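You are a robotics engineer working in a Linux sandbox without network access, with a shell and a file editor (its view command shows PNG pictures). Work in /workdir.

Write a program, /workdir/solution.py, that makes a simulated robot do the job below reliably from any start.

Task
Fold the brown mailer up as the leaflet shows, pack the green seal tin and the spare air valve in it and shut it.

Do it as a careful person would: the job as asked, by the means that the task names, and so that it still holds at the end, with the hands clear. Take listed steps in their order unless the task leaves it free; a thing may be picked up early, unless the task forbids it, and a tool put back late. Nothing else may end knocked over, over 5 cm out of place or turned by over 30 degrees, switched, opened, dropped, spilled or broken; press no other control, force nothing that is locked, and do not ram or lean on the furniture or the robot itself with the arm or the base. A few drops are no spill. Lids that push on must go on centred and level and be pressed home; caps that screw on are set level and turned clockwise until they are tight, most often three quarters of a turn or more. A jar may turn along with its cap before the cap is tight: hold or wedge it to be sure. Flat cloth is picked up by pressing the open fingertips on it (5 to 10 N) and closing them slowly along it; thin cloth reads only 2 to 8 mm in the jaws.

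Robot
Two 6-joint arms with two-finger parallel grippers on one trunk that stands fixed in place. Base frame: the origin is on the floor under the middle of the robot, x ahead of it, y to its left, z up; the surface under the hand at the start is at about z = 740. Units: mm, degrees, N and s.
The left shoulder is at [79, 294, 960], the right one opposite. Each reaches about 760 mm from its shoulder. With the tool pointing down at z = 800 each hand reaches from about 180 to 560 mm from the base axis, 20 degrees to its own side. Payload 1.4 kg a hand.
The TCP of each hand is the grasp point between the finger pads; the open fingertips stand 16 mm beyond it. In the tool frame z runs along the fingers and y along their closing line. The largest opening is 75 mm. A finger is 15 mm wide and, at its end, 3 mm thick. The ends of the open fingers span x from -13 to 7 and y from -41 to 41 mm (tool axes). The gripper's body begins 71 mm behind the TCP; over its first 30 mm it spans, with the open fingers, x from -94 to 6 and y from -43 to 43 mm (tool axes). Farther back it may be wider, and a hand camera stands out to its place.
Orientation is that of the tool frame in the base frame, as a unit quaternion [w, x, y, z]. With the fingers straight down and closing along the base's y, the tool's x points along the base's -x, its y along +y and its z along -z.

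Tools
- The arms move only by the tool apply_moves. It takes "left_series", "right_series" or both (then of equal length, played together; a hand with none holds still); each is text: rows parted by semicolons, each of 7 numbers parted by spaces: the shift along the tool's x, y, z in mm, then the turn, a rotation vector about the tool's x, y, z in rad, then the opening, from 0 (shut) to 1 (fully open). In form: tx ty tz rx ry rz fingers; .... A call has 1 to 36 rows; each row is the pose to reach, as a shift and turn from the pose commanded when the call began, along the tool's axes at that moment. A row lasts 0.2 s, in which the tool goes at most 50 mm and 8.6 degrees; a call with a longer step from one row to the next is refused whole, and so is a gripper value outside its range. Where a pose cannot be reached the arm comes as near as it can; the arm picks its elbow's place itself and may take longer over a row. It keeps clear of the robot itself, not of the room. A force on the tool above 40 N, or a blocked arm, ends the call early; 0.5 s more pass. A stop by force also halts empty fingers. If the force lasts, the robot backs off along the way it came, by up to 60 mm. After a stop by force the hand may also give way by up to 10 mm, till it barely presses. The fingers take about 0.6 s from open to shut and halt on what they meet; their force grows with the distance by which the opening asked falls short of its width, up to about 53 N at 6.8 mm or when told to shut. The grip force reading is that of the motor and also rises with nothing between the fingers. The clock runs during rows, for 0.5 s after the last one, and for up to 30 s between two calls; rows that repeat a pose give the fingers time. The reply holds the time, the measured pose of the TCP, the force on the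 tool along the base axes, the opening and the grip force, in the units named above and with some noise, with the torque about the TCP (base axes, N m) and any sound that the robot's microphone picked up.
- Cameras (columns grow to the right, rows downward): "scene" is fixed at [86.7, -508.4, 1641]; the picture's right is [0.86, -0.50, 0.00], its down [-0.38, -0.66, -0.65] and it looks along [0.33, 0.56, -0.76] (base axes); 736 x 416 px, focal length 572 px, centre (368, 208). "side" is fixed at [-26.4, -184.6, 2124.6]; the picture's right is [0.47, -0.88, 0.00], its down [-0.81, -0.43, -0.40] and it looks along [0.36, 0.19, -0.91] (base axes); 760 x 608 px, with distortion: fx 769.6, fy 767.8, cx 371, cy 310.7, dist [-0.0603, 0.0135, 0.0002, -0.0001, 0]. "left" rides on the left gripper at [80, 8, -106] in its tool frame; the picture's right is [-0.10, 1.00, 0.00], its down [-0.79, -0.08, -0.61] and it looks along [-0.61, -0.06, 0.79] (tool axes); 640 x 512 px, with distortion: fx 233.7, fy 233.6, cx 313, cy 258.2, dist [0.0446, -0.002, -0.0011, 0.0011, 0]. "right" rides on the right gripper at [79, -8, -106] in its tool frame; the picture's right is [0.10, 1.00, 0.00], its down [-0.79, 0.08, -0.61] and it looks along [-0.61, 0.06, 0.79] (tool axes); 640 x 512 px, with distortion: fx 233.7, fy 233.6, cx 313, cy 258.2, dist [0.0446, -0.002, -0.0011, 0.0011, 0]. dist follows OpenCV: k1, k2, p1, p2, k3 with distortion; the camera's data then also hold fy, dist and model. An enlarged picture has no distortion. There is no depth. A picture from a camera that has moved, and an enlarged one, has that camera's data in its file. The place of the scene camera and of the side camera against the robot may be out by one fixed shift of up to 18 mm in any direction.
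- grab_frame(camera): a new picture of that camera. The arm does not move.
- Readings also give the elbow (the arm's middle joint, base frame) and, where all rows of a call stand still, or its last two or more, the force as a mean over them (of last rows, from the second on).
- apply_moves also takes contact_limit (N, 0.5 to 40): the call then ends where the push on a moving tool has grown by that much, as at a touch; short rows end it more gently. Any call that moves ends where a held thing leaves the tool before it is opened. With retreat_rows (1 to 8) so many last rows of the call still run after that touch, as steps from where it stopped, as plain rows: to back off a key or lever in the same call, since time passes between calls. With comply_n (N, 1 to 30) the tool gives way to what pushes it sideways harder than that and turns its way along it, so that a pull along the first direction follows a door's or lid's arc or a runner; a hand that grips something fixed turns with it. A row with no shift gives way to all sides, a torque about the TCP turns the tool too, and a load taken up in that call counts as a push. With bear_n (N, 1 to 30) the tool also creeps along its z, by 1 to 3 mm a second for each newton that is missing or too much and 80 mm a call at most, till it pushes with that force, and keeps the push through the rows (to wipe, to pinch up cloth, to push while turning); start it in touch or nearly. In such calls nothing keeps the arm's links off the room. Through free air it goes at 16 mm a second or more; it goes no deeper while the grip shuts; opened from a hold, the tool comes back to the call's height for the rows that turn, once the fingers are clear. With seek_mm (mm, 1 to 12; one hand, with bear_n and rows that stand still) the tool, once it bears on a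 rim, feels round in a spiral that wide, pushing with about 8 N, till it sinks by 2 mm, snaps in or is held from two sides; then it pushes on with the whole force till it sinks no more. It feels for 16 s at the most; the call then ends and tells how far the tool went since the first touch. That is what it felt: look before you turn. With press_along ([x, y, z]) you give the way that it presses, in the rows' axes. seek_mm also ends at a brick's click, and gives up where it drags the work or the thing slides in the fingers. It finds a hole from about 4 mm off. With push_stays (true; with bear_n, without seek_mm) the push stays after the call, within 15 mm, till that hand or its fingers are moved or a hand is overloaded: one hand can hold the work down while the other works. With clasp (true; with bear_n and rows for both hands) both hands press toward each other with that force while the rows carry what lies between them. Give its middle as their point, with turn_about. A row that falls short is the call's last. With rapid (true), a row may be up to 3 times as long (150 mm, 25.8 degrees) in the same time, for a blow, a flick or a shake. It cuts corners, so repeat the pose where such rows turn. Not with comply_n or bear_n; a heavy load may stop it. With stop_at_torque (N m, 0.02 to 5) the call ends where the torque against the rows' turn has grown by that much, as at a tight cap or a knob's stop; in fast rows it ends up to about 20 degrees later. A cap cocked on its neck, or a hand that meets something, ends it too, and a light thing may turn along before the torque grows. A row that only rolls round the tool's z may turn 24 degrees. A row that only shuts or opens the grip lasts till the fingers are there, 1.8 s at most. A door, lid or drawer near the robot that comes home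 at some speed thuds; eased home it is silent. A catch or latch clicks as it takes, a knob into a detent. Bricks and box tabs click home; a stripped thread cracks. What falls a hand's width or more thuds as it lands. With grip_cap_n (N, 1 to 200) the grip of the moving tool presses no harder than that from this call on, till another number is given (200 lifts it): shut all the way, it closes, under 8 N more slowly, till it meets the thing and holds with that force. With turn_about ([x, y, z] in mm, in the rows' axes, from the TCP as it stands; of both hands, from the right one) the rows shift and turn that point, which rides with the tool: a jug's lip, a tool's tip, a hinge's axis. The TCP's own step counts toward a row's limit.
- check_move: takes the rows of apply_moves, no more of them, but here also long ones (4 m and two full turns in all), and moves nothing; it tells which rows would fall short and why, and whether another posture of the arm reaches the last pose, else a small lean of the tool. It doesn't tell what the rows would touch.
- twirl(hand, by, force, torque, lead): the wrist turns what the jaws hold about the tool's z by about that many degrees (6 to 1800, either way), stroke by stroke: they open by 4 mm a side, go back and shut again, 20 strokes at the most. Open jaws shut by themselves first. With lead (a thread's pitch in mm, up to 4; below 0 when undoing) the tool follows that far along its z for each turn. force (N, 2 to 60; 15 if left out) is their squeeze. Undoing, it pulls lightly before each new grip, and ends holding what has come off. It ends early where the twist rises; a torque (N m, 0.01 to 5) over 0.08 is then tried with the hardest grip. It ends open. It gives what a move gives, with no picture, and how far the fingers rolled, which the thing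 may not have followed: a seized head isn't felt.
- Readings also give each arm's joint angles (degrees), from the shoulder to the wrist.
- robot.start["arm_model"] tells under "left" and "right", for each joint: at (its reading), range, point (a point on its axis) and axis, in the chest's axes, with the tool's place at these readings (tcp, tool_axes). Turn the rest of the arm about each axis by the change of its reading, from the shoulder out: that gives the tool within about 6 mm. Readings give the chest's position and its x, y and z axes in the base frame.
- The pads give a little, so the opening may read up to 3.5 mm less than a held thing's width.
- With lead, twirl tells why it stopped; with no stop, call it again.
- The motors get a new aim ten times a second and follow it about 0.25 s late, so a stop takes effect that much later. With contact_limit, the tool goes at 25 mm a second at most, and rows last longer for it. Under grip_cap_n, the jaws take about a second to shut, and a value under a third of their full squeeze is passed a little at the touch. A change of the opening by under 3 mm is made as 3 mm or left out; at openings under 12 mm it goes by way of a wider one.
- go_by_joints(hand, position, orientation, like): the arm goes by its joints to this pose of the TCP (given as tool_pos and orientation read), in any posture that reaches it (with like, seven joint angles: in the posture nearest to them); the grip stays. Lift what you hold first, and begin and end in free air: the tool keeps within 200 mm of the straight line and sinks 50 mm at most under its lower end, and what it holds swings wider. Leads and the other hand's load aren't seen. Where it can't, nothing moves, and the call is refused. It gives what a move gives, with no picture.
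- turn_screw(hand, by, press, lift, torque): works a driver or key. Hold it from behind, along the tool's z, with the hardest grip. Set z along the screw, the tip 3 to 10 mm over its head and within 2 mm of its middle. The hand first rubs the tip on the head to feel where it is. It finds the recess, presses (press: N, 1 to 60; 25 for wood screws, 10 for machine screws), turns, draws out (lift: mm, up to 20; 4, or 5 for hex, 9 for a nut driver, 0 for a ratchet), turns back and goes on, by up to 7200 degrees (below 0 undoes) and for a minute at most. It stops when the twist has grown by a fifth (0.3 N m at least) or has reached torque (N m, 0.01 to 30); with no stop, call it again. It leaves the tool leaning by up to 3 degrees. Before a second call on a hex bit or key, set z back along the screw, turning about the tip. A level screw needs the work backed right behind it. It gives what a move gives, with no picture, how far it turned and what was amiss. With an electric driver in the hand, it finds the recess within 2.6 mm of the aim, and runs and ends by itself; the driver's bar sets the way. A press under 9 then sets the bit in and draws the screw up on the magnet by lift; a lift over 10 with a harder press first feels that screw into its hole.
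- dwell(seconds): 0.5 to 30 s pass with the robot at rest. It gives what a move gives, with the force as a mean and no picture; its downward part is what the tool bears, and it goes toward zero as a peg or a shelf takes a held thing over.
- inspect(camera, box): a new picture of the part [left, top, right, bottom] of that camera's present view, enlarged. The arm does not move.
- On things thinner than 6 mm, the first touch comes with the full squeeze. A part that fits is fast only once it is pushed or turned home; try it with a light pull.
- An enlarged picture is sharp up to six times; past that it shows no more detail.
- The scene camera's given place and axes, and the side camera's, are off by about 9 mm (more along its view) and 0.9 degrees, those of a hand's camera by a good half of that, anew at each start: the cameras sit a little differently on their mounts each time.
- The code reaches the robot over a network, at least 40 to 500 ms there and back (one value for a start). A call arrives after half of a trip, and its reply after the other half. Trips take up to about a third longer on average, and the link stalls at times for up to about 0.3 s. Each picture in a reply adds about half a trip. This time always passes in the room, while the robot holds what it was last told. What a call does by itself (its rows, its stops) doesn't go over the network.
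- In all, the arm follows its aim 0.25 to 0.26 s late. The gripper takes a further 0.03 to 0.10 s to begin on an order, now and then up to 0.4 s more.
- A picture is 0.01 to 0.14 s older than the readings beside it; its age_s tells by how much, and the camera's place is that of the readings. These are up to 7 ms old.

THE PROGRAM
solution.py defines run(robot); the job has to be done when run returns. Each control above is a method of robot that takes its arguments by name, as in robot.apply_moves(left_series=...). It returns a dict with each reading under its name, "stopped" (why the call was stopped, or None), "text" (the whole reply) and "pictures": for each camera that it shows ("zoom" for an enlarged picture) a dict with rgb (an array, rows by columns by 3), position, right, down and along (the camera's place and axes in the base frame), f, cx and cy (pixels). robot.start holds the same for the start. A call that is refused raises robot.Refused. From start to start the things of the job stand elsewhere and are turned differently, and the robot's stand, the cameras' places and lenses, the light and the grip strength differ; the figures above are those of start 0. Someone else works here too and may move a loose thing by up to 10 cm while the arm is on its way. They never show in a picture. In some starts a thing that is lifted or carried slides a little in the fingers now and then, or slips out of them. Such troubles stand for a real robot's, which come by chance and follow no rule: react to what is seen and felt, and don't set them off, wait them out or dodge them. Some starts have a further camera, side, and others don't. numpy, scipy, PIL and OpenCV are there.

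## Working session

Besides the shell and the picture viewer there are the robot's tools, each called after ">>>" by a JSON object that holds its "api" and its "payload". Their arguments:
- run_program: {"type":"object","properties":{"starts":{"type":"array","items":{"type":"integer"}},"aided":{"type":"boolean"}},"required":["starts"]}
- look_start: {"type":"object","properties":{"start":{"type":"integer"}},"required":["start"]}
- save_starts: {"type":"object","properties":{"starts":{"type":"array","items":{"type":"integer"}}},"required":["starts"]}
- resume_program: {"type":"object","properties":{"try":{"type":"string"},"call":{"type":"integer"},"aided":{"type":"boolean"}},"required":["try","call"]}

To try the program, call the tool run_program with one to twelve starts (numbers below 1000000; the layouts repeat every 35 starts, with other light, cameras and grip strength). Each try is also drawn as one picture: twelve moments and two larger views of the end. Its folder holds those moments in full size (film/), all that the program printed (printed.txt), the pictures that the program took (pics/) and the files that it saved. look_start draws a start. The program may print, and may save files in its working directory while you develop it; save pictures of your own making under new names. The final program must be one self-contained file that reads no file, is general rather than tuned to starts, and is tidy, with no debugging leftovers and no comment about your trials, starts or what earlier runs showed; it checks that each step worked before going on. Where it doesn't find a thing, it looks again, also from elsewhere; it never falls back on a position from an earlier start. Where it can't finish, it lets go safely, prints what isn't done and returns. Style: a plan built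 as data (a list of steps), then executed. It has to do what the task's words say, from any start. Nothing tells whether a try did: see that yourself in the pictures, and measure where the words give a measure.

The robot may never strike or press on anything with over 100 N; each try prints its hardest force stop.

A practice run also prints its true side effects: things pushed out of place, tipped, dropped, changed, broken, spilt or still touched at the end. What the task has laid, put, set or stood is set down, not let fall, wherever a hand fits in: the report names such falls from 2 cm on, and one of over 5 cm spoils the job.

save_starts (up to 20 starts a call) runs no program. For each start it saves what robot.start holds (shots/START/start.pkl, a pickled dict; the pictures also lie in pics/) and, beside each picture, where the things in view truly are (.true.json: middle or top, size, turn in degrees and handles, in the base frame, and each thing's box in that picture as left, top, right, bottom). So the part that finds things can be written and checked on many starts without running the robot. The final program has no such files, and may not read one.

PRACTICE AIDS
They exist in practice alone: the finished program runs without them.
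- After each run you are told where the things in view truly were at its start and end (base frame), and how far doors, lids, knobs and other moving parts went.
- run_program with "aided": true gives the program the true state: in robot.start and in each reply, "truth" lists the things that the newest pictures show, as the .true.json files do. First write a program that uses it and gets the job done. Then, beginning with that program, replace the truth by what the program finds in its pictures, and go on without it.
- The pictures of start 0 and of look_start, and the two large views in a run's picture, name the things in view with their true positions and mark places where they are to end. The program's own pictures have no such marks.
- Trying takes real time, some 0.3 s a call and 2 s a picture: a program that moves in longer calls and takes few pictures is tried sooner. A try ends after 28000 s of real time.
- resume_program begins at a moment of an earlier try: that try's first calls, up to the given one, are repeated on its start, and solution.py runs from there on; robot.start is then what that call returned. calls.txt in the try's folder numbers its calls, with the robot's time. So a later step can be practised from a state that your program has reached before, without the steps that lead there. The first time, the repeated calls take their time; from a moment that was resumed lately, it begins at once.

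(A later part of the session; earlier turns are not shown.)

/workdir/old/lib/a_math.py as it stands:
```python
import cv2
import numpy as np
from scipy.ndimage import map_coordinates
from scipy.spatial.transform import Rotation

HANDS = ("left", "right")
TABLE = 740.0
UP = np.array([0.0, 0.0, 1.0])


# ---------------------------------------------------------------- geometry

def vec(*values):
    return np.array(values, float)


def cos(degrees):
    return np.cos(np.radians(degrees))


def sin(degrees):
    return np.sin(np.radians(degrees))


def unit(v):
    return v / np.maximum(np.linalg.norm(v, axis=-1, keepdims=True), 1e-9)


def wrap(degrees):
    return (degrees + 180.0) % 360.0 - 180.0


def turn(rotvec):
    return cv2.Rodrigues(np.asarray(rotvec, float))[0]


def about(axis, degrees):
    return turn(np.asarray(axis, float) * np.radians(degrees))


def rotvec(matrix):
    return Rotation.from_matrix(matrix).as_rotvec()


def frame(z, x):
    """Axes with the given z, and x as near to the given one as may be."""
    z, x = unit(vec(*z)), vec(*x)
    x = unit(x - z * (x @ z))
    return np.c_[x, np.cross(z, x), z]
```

```bash
cd /workdir && ls && wc -l lib/*.py && cat lib/a_math.py lib/b_arm.py
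```

```text
L.py
calib.py
clear.py
col.py
dry.py
ed.py
env.py
feas.py
fingerfit.py
fingerfit2.py
fit2.py
geo.py
lg.sh
lib
mk.py
old
pics
plan.py
rect.py
rooms.pkl
runs
sh.py
sheet.py
shots
sm.py
solution.py
src
start0
summ.py
t1.py
t2.py
t3.py
t4.py
top.py
v
x
   88 lib/a_math.py
  252 lib/b_arm.py
  160 lib/c_view.py
  175 lib/d_mailer.py
  132 lib/dev.py
   68 lib/e_eyes.py
  122 lib/f_poses.py
   83 lib/g_room.py
  713 lib/h_job.py
   55 lib/i_plan.py
 1848 total
"""Folds a flat mailer into a box with two arms, packs a tin and a valve in it and shuts it."""
from dataclasses import dataclass

import cv2
import numpy as np
from scipy.ndimage import map_coordinates
from scipy.optimize import least_squares
from scipy.spatial.transform import Rotation

LEFT, RIGHT = HANDS = ("left", "right")
SIDE = {LEFT: -1, RIGHT: 1}
OTHER = {LEFT: RIGHT, RIGHT: LEFT}
TIN, VALVE = "tin", "valve"
SIZE = {TIN: np.array([53.0, 53.0]), VALVE: np.array([31.0, 68.0])}
TABLE = 740.0
UP = np.array([0.0, 0.0, 1.0])


class Failed(Exception):
    """A step has not had its effect."""


def require(condition, complaint):
    if not condition:
        raise Failed(complaint)


# ---------------------------------------------------------------- geometry (mm, degrees)

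def vec(*values):
    return np.array(values, float)


def cos(degrees):
    return np.cos(np.radians(degrees))


def sin(degrees):
    return np.sin(np.radians(degrees))


def heading(v):
    return np.degrees(np.arctan2(v[1], v[0]))


def level(degrees):
    return vec(cos(degrees), sin(degrees), 0)


def unit(v):
    return v / np.maximum(np.linalg.norm(v, axis=-1, keepdims=True), 1e-9)


def wrap(degrees):
    return (degrees + 180.0) % 360.0 - 180.0


def turn(rotvec):
    return cv2.Rodrigues(np.asarray(rotvec, float))[0]


def about(axis, degrees):
    return turn(np.asarray(axis, float) * np.radians(degrees))


def rotvec(matrix):
    return Rotation.from_matrix(matrix).as_rotvec()


def frame(z, x):
    """Axes with the given z, and x as near to the given one as may be."""
    z, x = unit(vec(*z)), vec(*x)
    x = unit(x - z * (x @ z))
    return np.c_[x, np.cross(z, x), z]


def refine(residuals, x, mean, spread, scale, rounds=3):
    """Robust Gauss-Newton steps under a Gaussian prior; gives the estimate and its information."""
    prior = np.diag(spread ** -2.0)
    for _ in range(rounds):
        r = residuals(x)
        J = np.array([(residuals(x + 0.01 * e) - r) / 0.01 for e in np.eye(len(x))]).T
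        weight = 1 / (scale ** 2 + r ** 2)
        information = J.T @ (J * weight[:, None]) + prior
        x = x - np.linalg.solve(information, J.T @ (weight * r) + prior @ (x - mean))
    return x, information


# ---------------------------------------------------------------- the arms

UPPER_ARM, FOREARM, WRIST_LINK, SHOULDER_OFFSET, ELBOW_BEND = 264.0, 252.2, 74.1, 20.0, 13.8
WRIST_IN_TOOL = vec(-44, 0, -166.2)
TIP = vec(-1, 0, 16)
JOINT_LOW, JOINT_HIGH = vec(-140, -80, 20, -86, -84, -115), vec(140, 116, 170, 86, 84, 115)
FRICTION_LAG = vec(0.0, 0.35, 0.35, 0.75, 0.65, 0.7)
STIFFNESS = vec(300, 200, 200, 17, 17, 12)
# Joint offsets (degrees), give of shoulder, elbow and wrist under weight, tool offset (mm).
CALIBRATION_SPREAD = vec(1, 1.5, 1.5, 2.5, 2.5, 3, 0.3, 0.6, 0.8, 1.5, 1.5, 1.5)


class Arm:
    """Kinematics of one arm, with what is known of its errors. Joint angles are in degrees."""

    def __init__(self, hand):
        self.hand = hand
        self.shoulder = vec(60, -300 * SIDE[hand], 960)
        self.calibration = np.zeros(len(CALIBRATION_SPREAD))
        self.mount = np.zeros(6)
        self.command = None
        self.adrift = False
        self.aim = None
        self.of = TIP
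        self.push = np.zeros(3)
        self.opening = 1.0
        self.lead = np.zeros(6)
        self.trim = np.zeros(6)

    def solve(self, p, R):
        w = p + R @ WRIST_IN_TOOL - self.shoulder
        yaw = heading(w)
        out, across, z = level(yaw), level(yaw + 90), R[:, 2]
        lean = np.degrees(np.arctan2(z @ out, z[2])) % 360
        side = np.degrees(np.arcsin(np.clip(z @ across, -1, 1)))
        r, h = w @ out - SHOULDER_OFFSET - WRIST_LINK * sin(lean), w[2] - WRIST_LINK * cos(lean)
        bend = (r * r + h * h - UPPER_ARM ** 2 - FOREARM ** 2) / (2 * UPPER_ARM * FOREARM)
        elbow = np.degrees(np.arccos(np.clip(bend, -1, 1)))
        lift = np.degrees(np.arctan2(r, h) - np.arctan2(FOREARM * sin(elbow), UPPER_ARM + FOREARM * cos(elbow)))
        x = out * cos(lean) - UP * sin(lean)
        roll = np.degrees(np.arctan2(R[:, 0] @ np.cross(z, x), R[:, 0] @ x))
        return vec(yaw, lift, elbow + ELBOW_BEND, lean - lift - elbow - ELBOW_BEND, side, roll)

    def chain(self, q):
        """The places of shoulder, elbow, forearm's end and wrist, and the tool's axes."""
        out, across = level(q[0]), level(q[0] + 90)
        points, lean = [self.shoulder + SHOULDER_OFFSET * out], q[1] + q[2] + q[3]
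        for length, angle in ((UPPER_ARM, q[1]), (FOREARM, q[1] + q[2] - ELBOW_BEND), (WRIST_LINK, lean)):
            points.append(points[-1] + length * (out * sin(angle) + UP * cos(angle)))
        z = (out * sin(lean) + UP * cos(lean)) * cos(q[4]) + across * sin(q[4])
        x = out * cos(lean) - UP * sin(lean)
        x = x * cos(q[5]) + np.cross(z, x) * sin(q[5])
        return np.array(points), np.c_[x, np.cross(z, x), z]

    def forward(self, q):
        points, R = self.chain(q)
        return points[3] - R @ WRIST_IN_TOOL, R

    def error(self, q, calibration):
        points, R = self.chain(q)
        reach = (np.r_[points, [points[3] + 56 * R[:, 2]]] @ level(q[0])) / 100
        load = [sum(mass * (reach[at] - reach[joint]) for at, mass in ((1, 1.0), (2, 0.8), (4, 1.0)) if at > joint)
                for joint in range(3)]
        return calibration[:6] + np.r_[0, calibration[6:9] * (load - vec(10, 4, 0)), 0, 0]

    def true_pose(self, q, calibration=None):
        """Where the tool really is when the motors read q."""
        calibration = self.calibration if calibration is None else calibration
        p, R = self.forward(q + self.error(q, calibration))
        return p + R @ calibration[9:], R

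    def motors(self, p, R):
        """The motor readings at which the tool really is at this pose."""
        q = self.solve(p - R @ self.calibration[9:], R)
        return q - self.error(q - self.calibration[:6], self.calibration)

    def strain(self, q, push, of):
        """How far the soft joints must be sent beyond q for a point of the tool to push with this force."""
        if not push.any():
            return np.zeros(6)
        tips = np.array([p + R @ of for p, R in map(self.forward, [q, *(q + 0.1 * np.eye(6))])])
        torque = (tips[1:] - tips[0]) @ push / 1000 / np.radians(0.1)
        return np.degrees(torque / STIFFNESS)


class Pose:
    """A tool pose in the base frame, the fingers' opening in mm (None keeps it) and the fingertip's push in N."""

    def __init__(self, point, axes, gap=None, of=TIP, push=(0, 0, 0)):
        self.p, self.R, self.gap, self.of, self.push = point - axes @ of, axes, gap, of, vec(*push)

    def at(self, of):
        return self.p + self.R @ of

    @property
    def tip(self):
        return self.at(self.of)

    def moved(self, shift=(0, 0, 0), gap=None, push=(0, 0, 0)):
        return Pose(self.tip + shift, self.R, self.gap if gap is None else gap, self.of, push)

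    def turned(self, centre, rotation, gap=None, push=(0, 0, 0)):
        return Pose(centre + rotation @ (self.tip - centre), rotation @ self.R, gap, self.of, push)


class Body:
    """Moves both arms through true poses and keeps their readings."""

    def __init__(self, robot):
        self.robot = robot
        self.arms = {hand: Arm(hand) for hand in HANDS}
        self.reply = robot.start
        self.clicks = 0
        for hand, arm in self.arms.items():
            arm.opening = self.gap(hand) / 75
            self.resync(hand)

    def reading(self, hand):
        w, x, y, z = self.reply[hand + "_orientation"]
        return vec(*self.reply[hand + "_tool_pos"]), Rotation.from_quat([x, y, z, w]).as_matrix()

    def joints(self, hand):
        return self.arms[hand].solve(*self.reading(hand))

    def pose(self, hand):
        arm = self.arms[hand]
        p, R = arm.true_pose(self.joints(hand))
        return Pose(p + R @ arm.of, R, of=arm.of)

    def aimed(self, hand):
        arm = self.arms[hand]
        p, R = arm.true_pose(arm.aim)
        return Pose(p + R @ arm.of, R, of=arm.of, push=arm.push)

    def lag(self, hand):
        """How far the fingertip stands from where it was sent."""
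        return self.pose(hand).tip - self.aimed(hand).tip

    def gap(self, hand):
        return self.reply[hand + "_finger_gap"]

    def resync(self, hand):
        arm = self.arms[hand]
        arm.command, arm.aim = self.reading(hand), self.joints(hand)
        arm.lead, arm.push = np.zeros(6), np.zeros(3)

    def jump(self, hand, pose):
        """Goes to a pose in free air by the joints, which also fixes the commanded pose."""
        arm = self.arms[hand]
        q = arm.motors(pose.p, pose.R)
        p, R = arm.forward(q)
        x, y, z, w = Rotation.from_matrix(R).as_quat()
        self.take(self.robot.go_by_joints(hand=hand, position=[float(v) for v in p],
                                          orientation=[float(v) for v in (w, x, y, z)]))
        arm.command, arm.aim, arm.lead, arm.push, arm.adrift = (p, R), q, np.zeros(6), np.zeros(3), False

    def rows(self, paths, step, swing):
        """Cuts the paths into rows of joint angles and openings, played together."""
        now = {hand: (self.aimed(hand), self.arms[hand].opening) for hand in paths}
        rows = {hand: [] for hand in paths}
        for i in range(max(map(len, paths.values()))):
            legs, count = {}, 1
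            for hand, path in paths.items():
                (a, opening), b, arm = now[hand], path[min(i, len(path) - 1)], self.arms[hand]
                qa, qb = arm.motors(a.p, a.R), arm.motors(b.p, b.R)
                turned = rotvec(a.R.T @ b.R)
                way, angle = np.linalg.norm(b.tip - a.at(b.of)), np.degrees(np.linalg.norm(turned))
                if swing:
                    stations = [arm.forward(qa + f * (qb - qa)) for f in np.linspace(0, 1, 7)]
                    way = 6 * max(np.linalg.norm(v[0] - u[0]) for u, v in zip(stations, stations[1:]))
                    angle = 6 * np.degrees(max(np.linalg.norm(rotvec(u[1].T @ v[1])) for u, v in zip(stations, stations[1:])))
                change = np.linalg.norm(b.push - a.push)
                count = max(count, int(np.ceil(max(way / step, angle / 6.5, change / (4 + step / 4)))))
                now[hand] = b, opening if b.gap is None else b.gap / 75
                legs[hand] = a, b, qa, qb, turned, opening
            for hand, (a, b, qa, qb, turned, opening) in legs.items():
                for f in np.arange(1, count + 1) / count:
                    at = Pose(a.at(b.of) + f * (b.tip - a.at(b.of)), a.R @ turn(f * turned), of=b.of)
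                    p, R = at.p, at.R
                    if swing:
                        p, R = self.arms[hand].true_pose(qa + f * (qb - qa))
                        p = p + UP * max(0, (at.tip - p - R @ b.of)[2])
                    q = self.arms[hand].motors(p, R)
                    rows[hand].append((q, opening + f * (now[hand][1] - opening), a.push + f * (b.push - a.push), b.of))
        return rows

    def move(self, paths, step=25, swing=False, hold=0, **options):
        """Leads the fingertips along straight lines or, with swing, by the joints but no lower than those lines."""
        paths = {hand: path if isinstance(path, list) else [path] for hand, path in paths.items()}
        for hand in paths:
            if swing and self.arms[hand].adrift:
                self.jump(hand, self.pose(hand))
        rows = {hand: row + row[-1:] * hold for hand, row in self.rows(paths, step, swing).items()}
        sent = {}
        for hand, row in rows.items():
            arm, sent[hand] = self.arms[hand], []
            before, lead = arm.aim, arm.lead
            for q, opening, push, arm.of in row:
                lead = np.clip(lead + 3 * (q - before), -FRICTION_LAG, FRICTION_LAG)
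                sent[hand].append((arm.forward(q + lead + arm.trim + arm.strain(q, push, arm.of)), opening, q, lead, push))
                before = q
        self.play(sent, options)

    def play(self, sent, options):
        while any(sent.values()):
            count = min(36, *map(len, sent.values()))
            for hand, row in sent.items():
                R0 = self.arms[hand].command[1]
                count = min([count] + [i for i in range(1, count) if np.trace(R0.T @ row[i][0][1]) < -0.6])
            series = {}
            for hand, row in sent.items():
                p0, R0 = self.arms[hand].command
                lines, last = [], (p0, R0)
                for (p, R), opening, *_ in row[:count]:
                    shift, turned = p - last[0], rotvec(last[1].T @ R)
                    part = min(1, 49 / (np.linalg.norm(shift) + 1e-9), 0.148 / (np.linalg.norm(turned) + 1e-9))
                    last = last[0] + part * shift, last[1] @ turn(part * turned)
                    numbers = *(R0.T @ (last[0] - p0)), *rotvec(R0.T @ last[1]), np.clip(opening, 0, 1)
                    lines.append(" ".join(f"{v:.5f}" for v in numbers))
                series[hand + "_series"] = "; ".join(lines)
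                arm = self.arms[hand]
                arm.command, (_, arm.opening, arm.aim, arm.lead, arm.push) = last, row[count - 1]
            self.take(self.robot.apply_moves(**series, **options))
            for hand in sent:
                self.arms[hand].adrift |= hand + " hand out of reach" in self.reply["text"]
            stopped = self.reply["stopped"]
            if stopped:
                for hand in sent:
                    self.resync(hand)
                require("held thing" in stopped, stopped)
                count = max(1, min(count, int(stopped.split("row ")[1].split()[0])))
            sent = {hand: row[count:] for hand, row in sent.items()}

    def take(self, reply):
        self.reply = reply
        self.clicks += any("heard" in line and "click" in line for line in reply["text"].splitlines())

    def wait(self, seconds):
        self.take(self.robot.dwell(seconds=seconds))

    def settle(self, *hands, within=1.0):
        """Trims the commands till the free fingertips stand where they were sent."""
        for _ in range(4):
            off = [hand for hand in hands if np.linalg.norm(self.lag(hand)) > within]
            if not off:
                return
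            for hand in off:
                arm = self.arms[hand]
                arm.trim = np.clip(arm.trim + 0.9 * (arm.aim - self.joints(hand)), -3, 3)
            self.move({hand: self.aimed(hand) for hand in off})
```

```bash
cd /workdir && cat lib/c_view.py lib/d_mailer.py lib/e_eyes.py
```

```text
# ---------------------------------------------------------------- pictures

CELL = 3.0
MAP_X, MAP_Y = np.arange(0, 950, CELL), np.arange(-800, 800, CELL)
LEAFLET_WIDTH, LEAFLET_HEIGHT, LEAFLET_LEAN = 420, 297, 27
MOUNT_SPREAD = vec(5, 5, 5, 0.5, 0.5, 0.5)
FINGER_DEPTH = vec(1.7, 0, -2.9, 0, 0, 0)
FINGER_SLANT = vec((-10.8, 10.9), (-14.6, 6.9), (-20.1, -0.1), (-25.8, -9.1), (-32.3, -19.1), (-38.2, -28.1), (-43.1, -35.1))
FINGER_BACK = vec((2.4, 11.9), (3.6, 4.9), (5.0, -3.1), (6.4, -11.1), (9.5, -19.1), (13.7, -29.1), (17.8, -39.1), (21.5, -48.1))


class View:
    """A picture with its camera's lens and place, and which of its pixels show card, table or the green tin."""

    def __init__(self, picture):
        self.focal = vec(picture["f"], picture.get("fy", picture["f"]))
        self.centre = vec(picture["cx"], picture["cy"])
        self.dist = vec(*picture.get("dist", (0, 0, 0, 0, 0)))
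        u, _, v = np.linalg.svd(np.c_[picture["right"], picture["down"], picture["along"]])
        self.place = vec(*picture["position"]), u @ v
        red, green, blue = cv2.split(cv2.GaussianBlur(np.asarray(picture["rgb"], np.float32), (0, 0), 0.6))
        tint = (red - blue) / (red + blue + 20)
        self.tint = tint - np.median(tint[abs(tint - 0.02) < 0.1])
        self.warmth = self.tint * (red + blue + 20)
        self.light = np.maximum(np.maximum(red, green), blue)
        self.green = (2 * green - red - blue) / (2 * green + red + blue + 40) > 0.08
        self.card = (self.tint > 0.09) & ~self.green
        self.table = (self.tint < -0.08) & (self.tint > -0.36) & ~self.green
        self.evidence = np.select([self.card, self.table], [1.0, -1.0], -0.1).astype(np.float32)

    def project(self, points, place=None):
        p, R = place or self.place
        local = (points - p) @ R
        depth = np.maximum(local[..., 2], 1e-3)
        x, y = np.clip(local[..., 0] / depth, -2.5, 2.5), np.clip(local[..., 1] / depth, -2.5, 2.5)
        k1, k2, p1, p2, k3 = self.dist
        r2 = x * x + y * y
        k = 1 + r2 * (k1 + r2 * (k2 + r2 * k3))
        bent = x * k + 2 * p1 * x * y + p2 * (r2 + 2 * x * x), y * k + p1 * (r2 + 2 * y * y) + 2 * p2 * x * y
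        return np.stack(bent, -1) * self.focal + self.centre

    def normals(self, points, tangents, place=None):
        uv = self.project(points, place)
        along = unit(self.project(points + tangents, place) - uv)
        return uv, np.c_[-along[:, 1], along[:, 0]]

    def from_above(self, height, *images):
        """The images as maps of the plane at this height over the table (rows along y, columns along x)."""
        uv = self.project(np.stack(np.broadcast_arrays(MAP_X, MAP_Y[:, None], TABLE + height), -1))
        return [np.nan_to_num(sample(image, uv)) for image in images]


def sample(image, uv):
    return map_coordinates(np.asarray(image, np.float32), [uv[..., 1], uv[..., 0]], order=1, cval=np.nan)


def peaks(scores, offsets, least):
    """For each row, the offset of its best score to a part of a step, and whether it counts."""
    scores = np.nan_to_num(scores)
    best = scores.argmax(1)
    at, rows = np.clip(best, 1, scores.shape[1] - 2), np.arange(len(best))
    a, b, c = scores[rows, at - 1], scores[rows, at], scores[rows, at + 1]
    part = np.clip(0.5 * (a - c) / np.minimum(a - 2 * b + c, -1e-6), -0.5, 0.5)
    return offsets[at] + part * (offsets[1] - offsets[0]), (b > least) & (at == best)


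def displaced(place, change):
    p, R = place
    return p + change[:3], turn(np.radians(change[3:6])) @ R


def finger_outline(gap):
    points, tangents = [], []
    for side in (-1, 1):
        slant = np.c_[FINGER_SLANT[:, 0], np.full(len(FINGER_SLANT), side * gap / 2), FINGER_SLANT[:, 1]]
        back = np.c_[np.full(len(FINGER_BACK), 7.0), side * (gap / 2 + FINGER_BACK[:, 0]), FINGER_BACK[:, 1]]
        for line, sense in ((slant, side), (back, -side)):
            for a, b in zip(line, line[1:]):
                points += [a + f * (b - a) for f in (0.125, 0.375, 0.625, 0.875)]
                tangents += [sense * unit(b - a)] * 4
        points += [vec(7, side * (gap / 2 + y), 14.7) for y in (1.2, 1.4, 1.6, 1.8)]
        tangents += [vec(0, -1, 0)] * 4
    return np.array(points), np.array(tangents)


def fit_mount(view, nominal, gap):
    """How the hand camera really sits, from the outline of the open fingers; None if they aren't clear."""
    points, tangents = finger_outline(gap)
    mount = np.zeros(6)
    for reach in (22, 12, 6, 3, 2):
        uv, normals = view.normals(points, tangents, displaced(nominal, mount))
        offsets = np.arange(-reach - 3, reach + 3.1, 0.5)
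        line = sample(view.light, uv[:, None] + normals[:, None] * offsets[:, None])
        dark_inside = line[:, 2:-10] < np.minimum(100, 0.7 * line[:, 10:-2])
        shift, found = peaks((line[:, 7:-5] - line[:, 5:-7]) * dark_inside, offsets[6:-6], 12)
        seen = uv + normals * shift[:, None]

        def residuals(x):
            return ((view.project(points, displaced(nominal, x)) - seen) * normals).sum(1)[found]

        mount, _ = refine(residuals, mount, 0, MOUNT_SPREAD, reach / 5)
    return mount + FINGER_DEPTH if found.sum() > 85 and np.median(abs(residuals(mount))) < 0.35 else None


def blobs(mask):
    """The connected parts of a map as arrays of their cells' places, largest first."""
    count, labels, stats, _ = cv2.connectedComponentsWithStats(mask.astype(np.uint8), connectivity=4)
    for label in sorted(range(1, count), key=lambda i: -stats[i, cv2.CC_STAT_AREA]):
        if stats[label, cv2.CC_STAT_AREA] >= 50:
            rows, columns = np.nonzero(labels == label)
            yield np.c_[MAP_X[columns], MAP_Y[rows]], labels == label


def find_table(views):
    """How far ahead the near edge of the table lies."""
    votes = sum(view.from_above(0, view.table)[0] for view in views)
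    cells, _ = next(blobs(cv2.morphologyEx(np.uint8(votes > 0.5), cv2.MORPH_OPEN, np.ones((5, 5)))), ((), None))
    require(len(cells) > 10000, "the table is not in view")
    return np.percentile([cells[cells[:, 1] == y, 0].min() for y in np.unique(cells[:, 1])[::5]], 30)


def find_leaflet(view, edge):
    """The right end of the white leaflet's lower edge and the way it leans; None if it isn't in view."""
    white = ~view.table & (view.tint < 0.1) & (view.light > np.median(view.light[view.table]))
    table, white = view.from_above(0, view.table, white)
    allowed = (abs(MAP_X - edge - 320) < 160) & (abs(MAP_Y[:, None] - 200) < 250)
    cells, found = np.stack(np.meshgrid(*[np.arange(-150, 151) * CELL] * 2), -1), []
    for facing in range(-24, 25, 3):
        depth, along = cells @ level(facing)[:2], cells @ level(facing + 90)[:2]
        near, within = ((depth > -rim) & (depth < 60) & (along > -rim) & (along < LEAFLET_WIDTH) for rim in (30, 0))
        scores = (cv2.filter2D(white - table, -1, np.float32(within)) + cv2.filter2D(table - white, -1, np.float32(near & ~within)))
        _, score, _, (column, row) = cv2.minMaxLoc(scores * allowed / near.sum())
        found.append((score, MAP_X[column], MAP_Y[row], facing))
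    score, x, y, facing = max(found)
    return (vec(x, y, TABLE), facing) if score > 0.3 else None


def find_thing(view, name):
    """Middle and heading of the tin or the valve where it lies clear in the picture, else None."""
    ground = view.table | view.card
    thing, ground = view.from_above(10, view.green if name == TIN else ~ground & ~view.green, ground)
    thing = cv2.morphologyEx(np.uint8(thing > 0.5), cv2.MORPH_CLOSE, np.ones((3, 3)))
    thing = cv2.morphologyEx(thing, cv2.MORPH_OPEN, np.ones((3, 3)))
    found = []
    for cells, mask in blobs(thing):
        if len(cells) < 700:
            rim = (cv2.dilate(np.uint8(mask), np.ones((7, 7))) - cv2.dilate(np.uint8(mask), np.ones((3, 3)))) > 0
            (_, _), sides, _ = cv2.minAreaRect(np.float32(cells))
            middle = cv2.convexHull(np.float32(cells))
            moments = cv2.moments(middle)
            centre = vec(moments["m10"], moments["m01"]) / max(moments["m00"], 1)
            camera = view.place[0]
            smear = 19 * np.linalg.norm(centre - camera[:2]) / (camera[2] - TABLE)
            excess = np.sort(sides) + CELL - SIZE[name]
            if ground[rim].mean() > 0.85 and excess.min() > -9 and excess.max() < 9 + smear and smear < 35:
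                yaw = heading((moments["mu20"] - moments["mu02"], 2 * moments["mu11"])) / 2
                found.append((smear, centre, yaw))
    return min(found, key=lambda each: each[0]) if found else None


# ---------------------------------------------------------------- the mailer
# Its frame: origin on the table under the middle of the base, x to its right, y toward the lid.

BOARD = 3.0
BACK_CREASE, FRONT_CREASE, LID_CREASE = vec(0, 51.5, 1.5), vec(0, -51.5, 1.5), vec(0, 51.5, 62.5)
BLANK_MIDDLE, BLANK_RADIUS = vec(0, 35, 0), 240.0
CAMERA_SPREAD = vec(0.8, 0.8, 0.8, 0.25, 0.25, 0.25)


def blank_panels():
    """Name -> (parent, point on the crease, axis of folding up, outline in the flat blank)."""
    def both(half):
        return half + [(-x, y) for x, y in half[::-1]]

    panels = {
        "base": (None, (0, 51.5), (-1, 0), both([(93.3, -51.5), (93.3, 51.5)])),
        "front": ("base", (0, -51.5), (-1, 0), both([(4, -103), (9, -107), (10.7, -112.8), (91, -112.8), (91, -51.5)])),
        "back": ("base", (0, 51.5), (1, 0), both([(91, 51.5), (91, 113.4)])),
        "lid": ("back", (0, 112.5), (1, 0), both([(83, 112.5), (83, 213.6)])),
        "flap": ("lid", (0, 212), (1, 0), both([(77.8, 212), (77.8, 249), (75.3, 258.6), (67.8, 265.8), (58, 268.4)])),
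    }
    ear = [(90, 55.2), (134.5, 55.2), (138, 58.7), (138, 95.2), (113.6, 109.3), (90, 110.8)]
    wing = [(82, 116.5), (91.5, 117.6), (101, 120.7), (110, 127.4), (121, 139.3), (134.6, 158.8), (134.6, 188.5), (82, 207.3)]
    for hand, s in SIDE.items():
        for name, parent, hinge, outline in (
                ("front ear", "front", 90, [(x, -y) for x, y in ear]),
                ("back ear", "back", 90, ear),
                ("wing", "lid", 82, wing),
                ("outer", "base", 93.3, [(93.3, -53.2), (155, -53.2), (155, 53.2), (93.3, 53.2)]),
                ("top", hand + " outer", 154.4, [(154.4, -48.8), (161.1, -48.8), (161.1, 48.8), (154.4, 48.8)]),
                ("inner", hand + " top", 161.1, [(161.1, -48.6), (221, -46.1), (221, 46.1), (161.1, 48.6)])):
            panels[f"{hand} {name}"] = parent, (s * hinge, 0), (0, -s), [(s * x, y) for x, y in outline]
    return panels


def panel_rim(outline, step=5.0):
    """Rows of point and tangent round both faces of a panel."""
    corners = np.c_[vec(*outline), np.zeros(len(outline))]
    rows = [np.r_[a + f * (b - a), unit(b - a)] for a, b in zip(corners, np.roll(corners, -1, 0))
            for f in np.linspace(0, 1, max(1, int(np.linalg.norm(b - a) / step)), endpoint=False)]
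    return np.array([rows + vec(0, 0, z, 0, 0, 0) for z in (-BOARD / 2, BOARD / 2)])


PANELS = blank_panels()
RIMS = {name: panel_rim(panel[3]) for name, panel in PANELS.items()}


class Mailer:
    """Where the mailer lies and how far each crease is folded. While tipped, it lies on its back wall."""

    def __init__(self, place, angles=None, tipped=False):
        self.place, self.tipped = vec(*place), tipped
        self.angles = {**dict.fromkeys(PANELS, 0.0), **(angles or {})}

    def changed(self, values, names=()):
        return Mailer(values[:3], {**self.angles, **dict(zip(names, values[3:]))}, self.tipped)

    @property
    def axes(self):
        return about(UP, self.place[2])

    def point(self, local):
        return vec(*self.place[:2], TABLE) + self.axes @ local

    def local(self, point):
        return (point - self.point((0, 0, 0))) @ self.axes

    def tool(self, hand, point, along, camera, gap=None, push=(0, 0, 0), of=TIP):
        """A tool pose from the fingertip's place, the fingers' direction and the camera's side; mirrored for the left."""
        mirror = vec(SIDE[hand], 1, 1)
        axes = self.axes @ frame(mirror * along, mirror * camera)
        return Pose(self.point(mirror * point), axes, gap, of, self.axes @ (mirror * push))

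    def rims(self):
        """For each panel, the points and tangents round its faces in the base frame."""
        frames, rims = {None: (self.axes, self.point((0, 0, BOARD / 2)))}, []
        angles = {**self.angles, "base": self.angles["back"] * self.tipped}
        for name, (parent, hinge, axis, _) in PANELS.items():
            (R, p), hinge, fold = frames[parent], vec(*hinge, 0), about((*axis, 0), angles[name])
            R, p = frames[name] = R @ fold, p + R @ (hinge - fold @ hinge)
            rims.append(np.concatenate([p + RIMS[name][..., :3] @ R.T, RIMS[name][..., 3:] @ R.T], -1))
        return rims

    def outline(self):
        rows = np.concatenate([rim.reshape(-1, 6) for rim in self.rims()])
        return rows[:, :3], rows[:, 3:]

    def silhouette(self, shape, project):
        mask, rims = np.zeros(shape, np.uint8), self.rims()
        pixels = np.int32(np.round(8 * project(np.concatenate([rim.reshape(-1, 6)[:, :3] for rim in rims]))))
        for faces in np.split(pixels, np.cumsum([2 * rim.shape[1] for rim in rims])[:-1]):
            cv2.fillConvexPoly(mask, cv2.convexHull(faces), 1, shift=3)
        return mask

    def agreement(self, views):
        return sum(float((view.evidence * self.silhouette(view.card.shape, view.project)).sum()) for view in views)


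def match_blank(evidence, yaws):
    """The flat blank that best explains a map of the table, and which share of it is seen."""
    half, best = int((BLANK_RADIUS + 90) / CELL), (-np.inf, None)
    padded = np.pad(np.float32(evidence), half)
    for yaw in yaws:
        inside = Mailer((0, 0, yaw)).silhouette((2 * half + 1,) * 2, lambda points: points[:, :2] / CELL + half)
        template = np.float32(2.0 * inside - cv2.dilate(inside, np.ones((21, 21))))
        _, score, _, (column, row) = cv2.minMaxLoc(cv2.matchTemplate(padded, template, cv2.TM_CCORR))
        if score / inside.sum() > best[0]:
            best = score / inside.sum(), Mailer((MAP_X[column], MAP_Y[row], wrap(yaw)))
    return best[1], best[0]


def find_edges(view, mailer, place, reach):
    """Which outline points lie on the silhouette, with their outward normals and where the picture has them."""
    uv, normals = view.normals(*mailer.outline(), place)
    mask = mailer.silhouette(view.card.shape, lambda points: view.project(points, place))
    index, uv, normals = np.tile(np.arange(len(uv)), 2), np.r_[uv, uv], np.r_[normals, -normals]
    free = (sample(mask, uv + 1.8 * normals) < 0.1) & (sample(mask, uv + 5 * normals) < 0.1)
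    index, uv, normals = index[free], uv[free], normals[free]
    offsets = np.arange(-reach - 3, reach + 3.1, 0.5)
    spots = uv[:, None] + normals[:, None] * offsets[:, None]
    warmth, tint, light = (sample(image, spots) for image in (view.warmth, view.tint, view.light))
    background = (tint[:, 12:] < -0.06) | ((tint[:, 12:] < 0.05) & (light[:, 12:] > 110))
    contrast = (warmth[:, 5:-7] - warmth[:, 7:-5]) * (tint[:, 2:-10] > 0.07) * background
    shift, found = peaks(contrast * np.exp(-(offsets[6:-6] / reach) ** 2 / 2), offsets[6:-6], 4)
    return index[found], normals[found], (uv + normals * shift[:, None])[found]


def fit_camera(view, mailer):
    """The camera's true place against the mailer, with its information; None where the edges don't fit."""
    change, points = np.zeros(6), mailer.outline()[0]
    for reach in (22, 13, 7, 4, 3):
        index, normals, seen = find_edges(view, mailer, displaced(view.place, change), reach)
        if len(index) < 60:
            return None

        def residuals(x):
            return ((view.project(points[index], displaced(view.place, x)) - seen) * normals).sum(1)

        change, information = refine(residuals, change, 0, vec(30, 30, 30, 10, 10, 10), reach / 6)
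    return (displaced(view.place, change), information) if np.median(abs(residuals(change))) < 0.5 else None


def fit_mailer(views, guess, loose):
    """The mailer as the pictures show it. The loose creases may be far from the guess, the others a little."""
    names = [*loose, *(name for name, angle in guess.angles.items() if angle and name not in loose)]
    x = np.r_[guess.place, [guess.angles[name] for name in names]]
    spread = np.r_[15, 15, 8, np.full(len(loose), 30), np.full(len(names) - len(loose), 4)]
    start = x.copy()
    for scale in (0.5, 0.25, 0.1):
        for i in range(3 + len(loose)):
            trials = [x + step * scale * spread[i] * np.eye(len(x))[i] for step in (0, -1, 1, -2, 2, -3, 3, -4, 4)]
            x = max(trials, key=lambda y: guess.changed(y, names).agreement(views) - 15 * np.sum(((y - start) / spread) ** 2))
    count = len(x)
    start, x = (np.r_[y, np.zeros(6 * len(views))] for y in (start, x))
    spread = np.r_[spread, np.tile(CAMERA_SPREAD, len(views))]
    for reach in (10, 6, 4, 3):
        def places(y):
            return [displaced(view.place, change) for view, change in zip(views, y[count:].reshape(-1, 6))]

        edges = [find_edges(view, guess.changed(x, names), place, reach) for view, place in zip(views, places(x))]

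        def residuals(y):
            points = guess.changed(y, names).outline()[0]
            return np.concatenate([((view.project(points[index], place) - seen) * normals).sum(1) / 3
                                   for view, place, (index, normals, seen) in zip(views, places(y), edges)])

        require(sum(len(index) for index, _, _ in edges) > 50, "the mailer is not in view")
        x, information = refine(residuals, x, start, spread, reach / 6, 2)
    mailer = guess.changed(x, names)
    masks = [mailer.silhouette(view.card.shape, lambda p: view.project(p, place)) > 0 for view, place in zip(views, places(x))]
    wrong, right = (sum(getattr(view, kind)[mask].sum() for view, mask in zip(views, masks)) for kind in ("table", "card"))
    mailer.misfit, mailer.sigma, mailer.changes = wrong / (right + 1), dict(zip(names, np.sqrt(np.diag(np.linalg.inv(information)))[3:])), x[count:].reshape(-1, 6)
    return mailer


# ---------------------------------------------------------------- the hands' cameras

class Eyes:
    """Takes pictures with the hands' cameras and calibrates the arms on the flat blank."""

    def __init__(self, body):
        self.body = body
        self.nominal = {}
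        self.sightings = []

    def grab(self, camera):
        return View(self.body.robot.grab_frame(camera=camera)["pictures"][camera])

    def look(self, hand):
        """A picture whose camera stands where the calibration puts it, with the motor angles."""
        view, arm = self.grab(hand), self.body.arms[hand]
        place, axes = view.place
        if hand not in self.nominal:
            p, R = self.body.reading(hand)
            self.nominal[hand] = R.T @ (place - p), R.T @ axes
        R = axes @ self.nominal[hand][1].T
        view.q = arm.solve(place - R @ self.nominal[hand][0], R)
        view.place = self.camera(hand, view.q)
        return view

    def camera(self, hand, q, calibration=None):
        arm = self.body.arms[hand]
        p, R = arm.true_pose(q, calibration)
        offset, axes = displaced(self.nominal[hand], arm.mount)
        return p + R @ offset, R @ axes

    def find_mount(self, hand, view):
        mount = fit_mount(view, self.nominal[hand], self.body.gap(hand))
        if mount is not None:
            self.body.arms[hand].mount = mount
            view.place = self.camera(hand, view.q)
        return mount is not None

    def sight_blank(self, hand, view, blank):
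        """Adds one picture of the flat blank to the calibration, and corrects the blank's place."""
        evidence, = view.from_above(BOARD, 1.0 * view.card - view.table)
        apparent, share = match_blank(evidence, blank.place[2] + np.arange(-14, 15, 2))
        fit = fit_camera(view, apparent) if share > 0.2 else None
        if fit is not None:
            (p, R), information = fit
            spread = np.linalg.inv(information) + np.diag(vec(0.5, 0.5, 0.5, 0.15, 0.15, 0.15) ** 2)
            weight = np.linalg.cholesky(np.linalg.inv(spread)).T
            self.sightings.append((hand, view.q, apparent.local(p), apparent.axes.T @ R, weight))
            self.calibrate(blank)

    def misses(self, x):
        """For each sighting, how far these calibrations and this place of the blank miss it, in its own spreads."""
        count, rows = len(CALIBRATION_SPREAD), []
        blank = Mailer(x[2 * count:])
        for hand, q, place, axes, weight in self.sightings:
            p, R = self.camera(hand, q, x[count * HANDS.index(hand):][:count])
            rows.append(weight @ np.r_[p - blank.point(place), np.degrees(rotvec(R @ (blank.axes @ axes).T))])
        return np.array(rows)

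    def calibrate(self, blank):
        left, right = (self.body.arms[hand] for hand in HANDS)
        x = np.r_[left.calibration, right.calibration, blank.place]
        spread = 3 * np.r_[CALIBRATION_SPREAD, CALIBRATION_SPREAD, 50, 50, 20]
        x, _ = refine(lambda y: self.misses(y).ravel() / 3, x, np.r_[0 * x[:-3], blank.place], spread, 1.0)
        left.calibration, right.calibration, blank.place = np.split(x, [len(CALIBRATION_SPREAD), len(x) - 3])
        self.miss = np.sqrt((self.misses(x) ** 2).mean(1))
```

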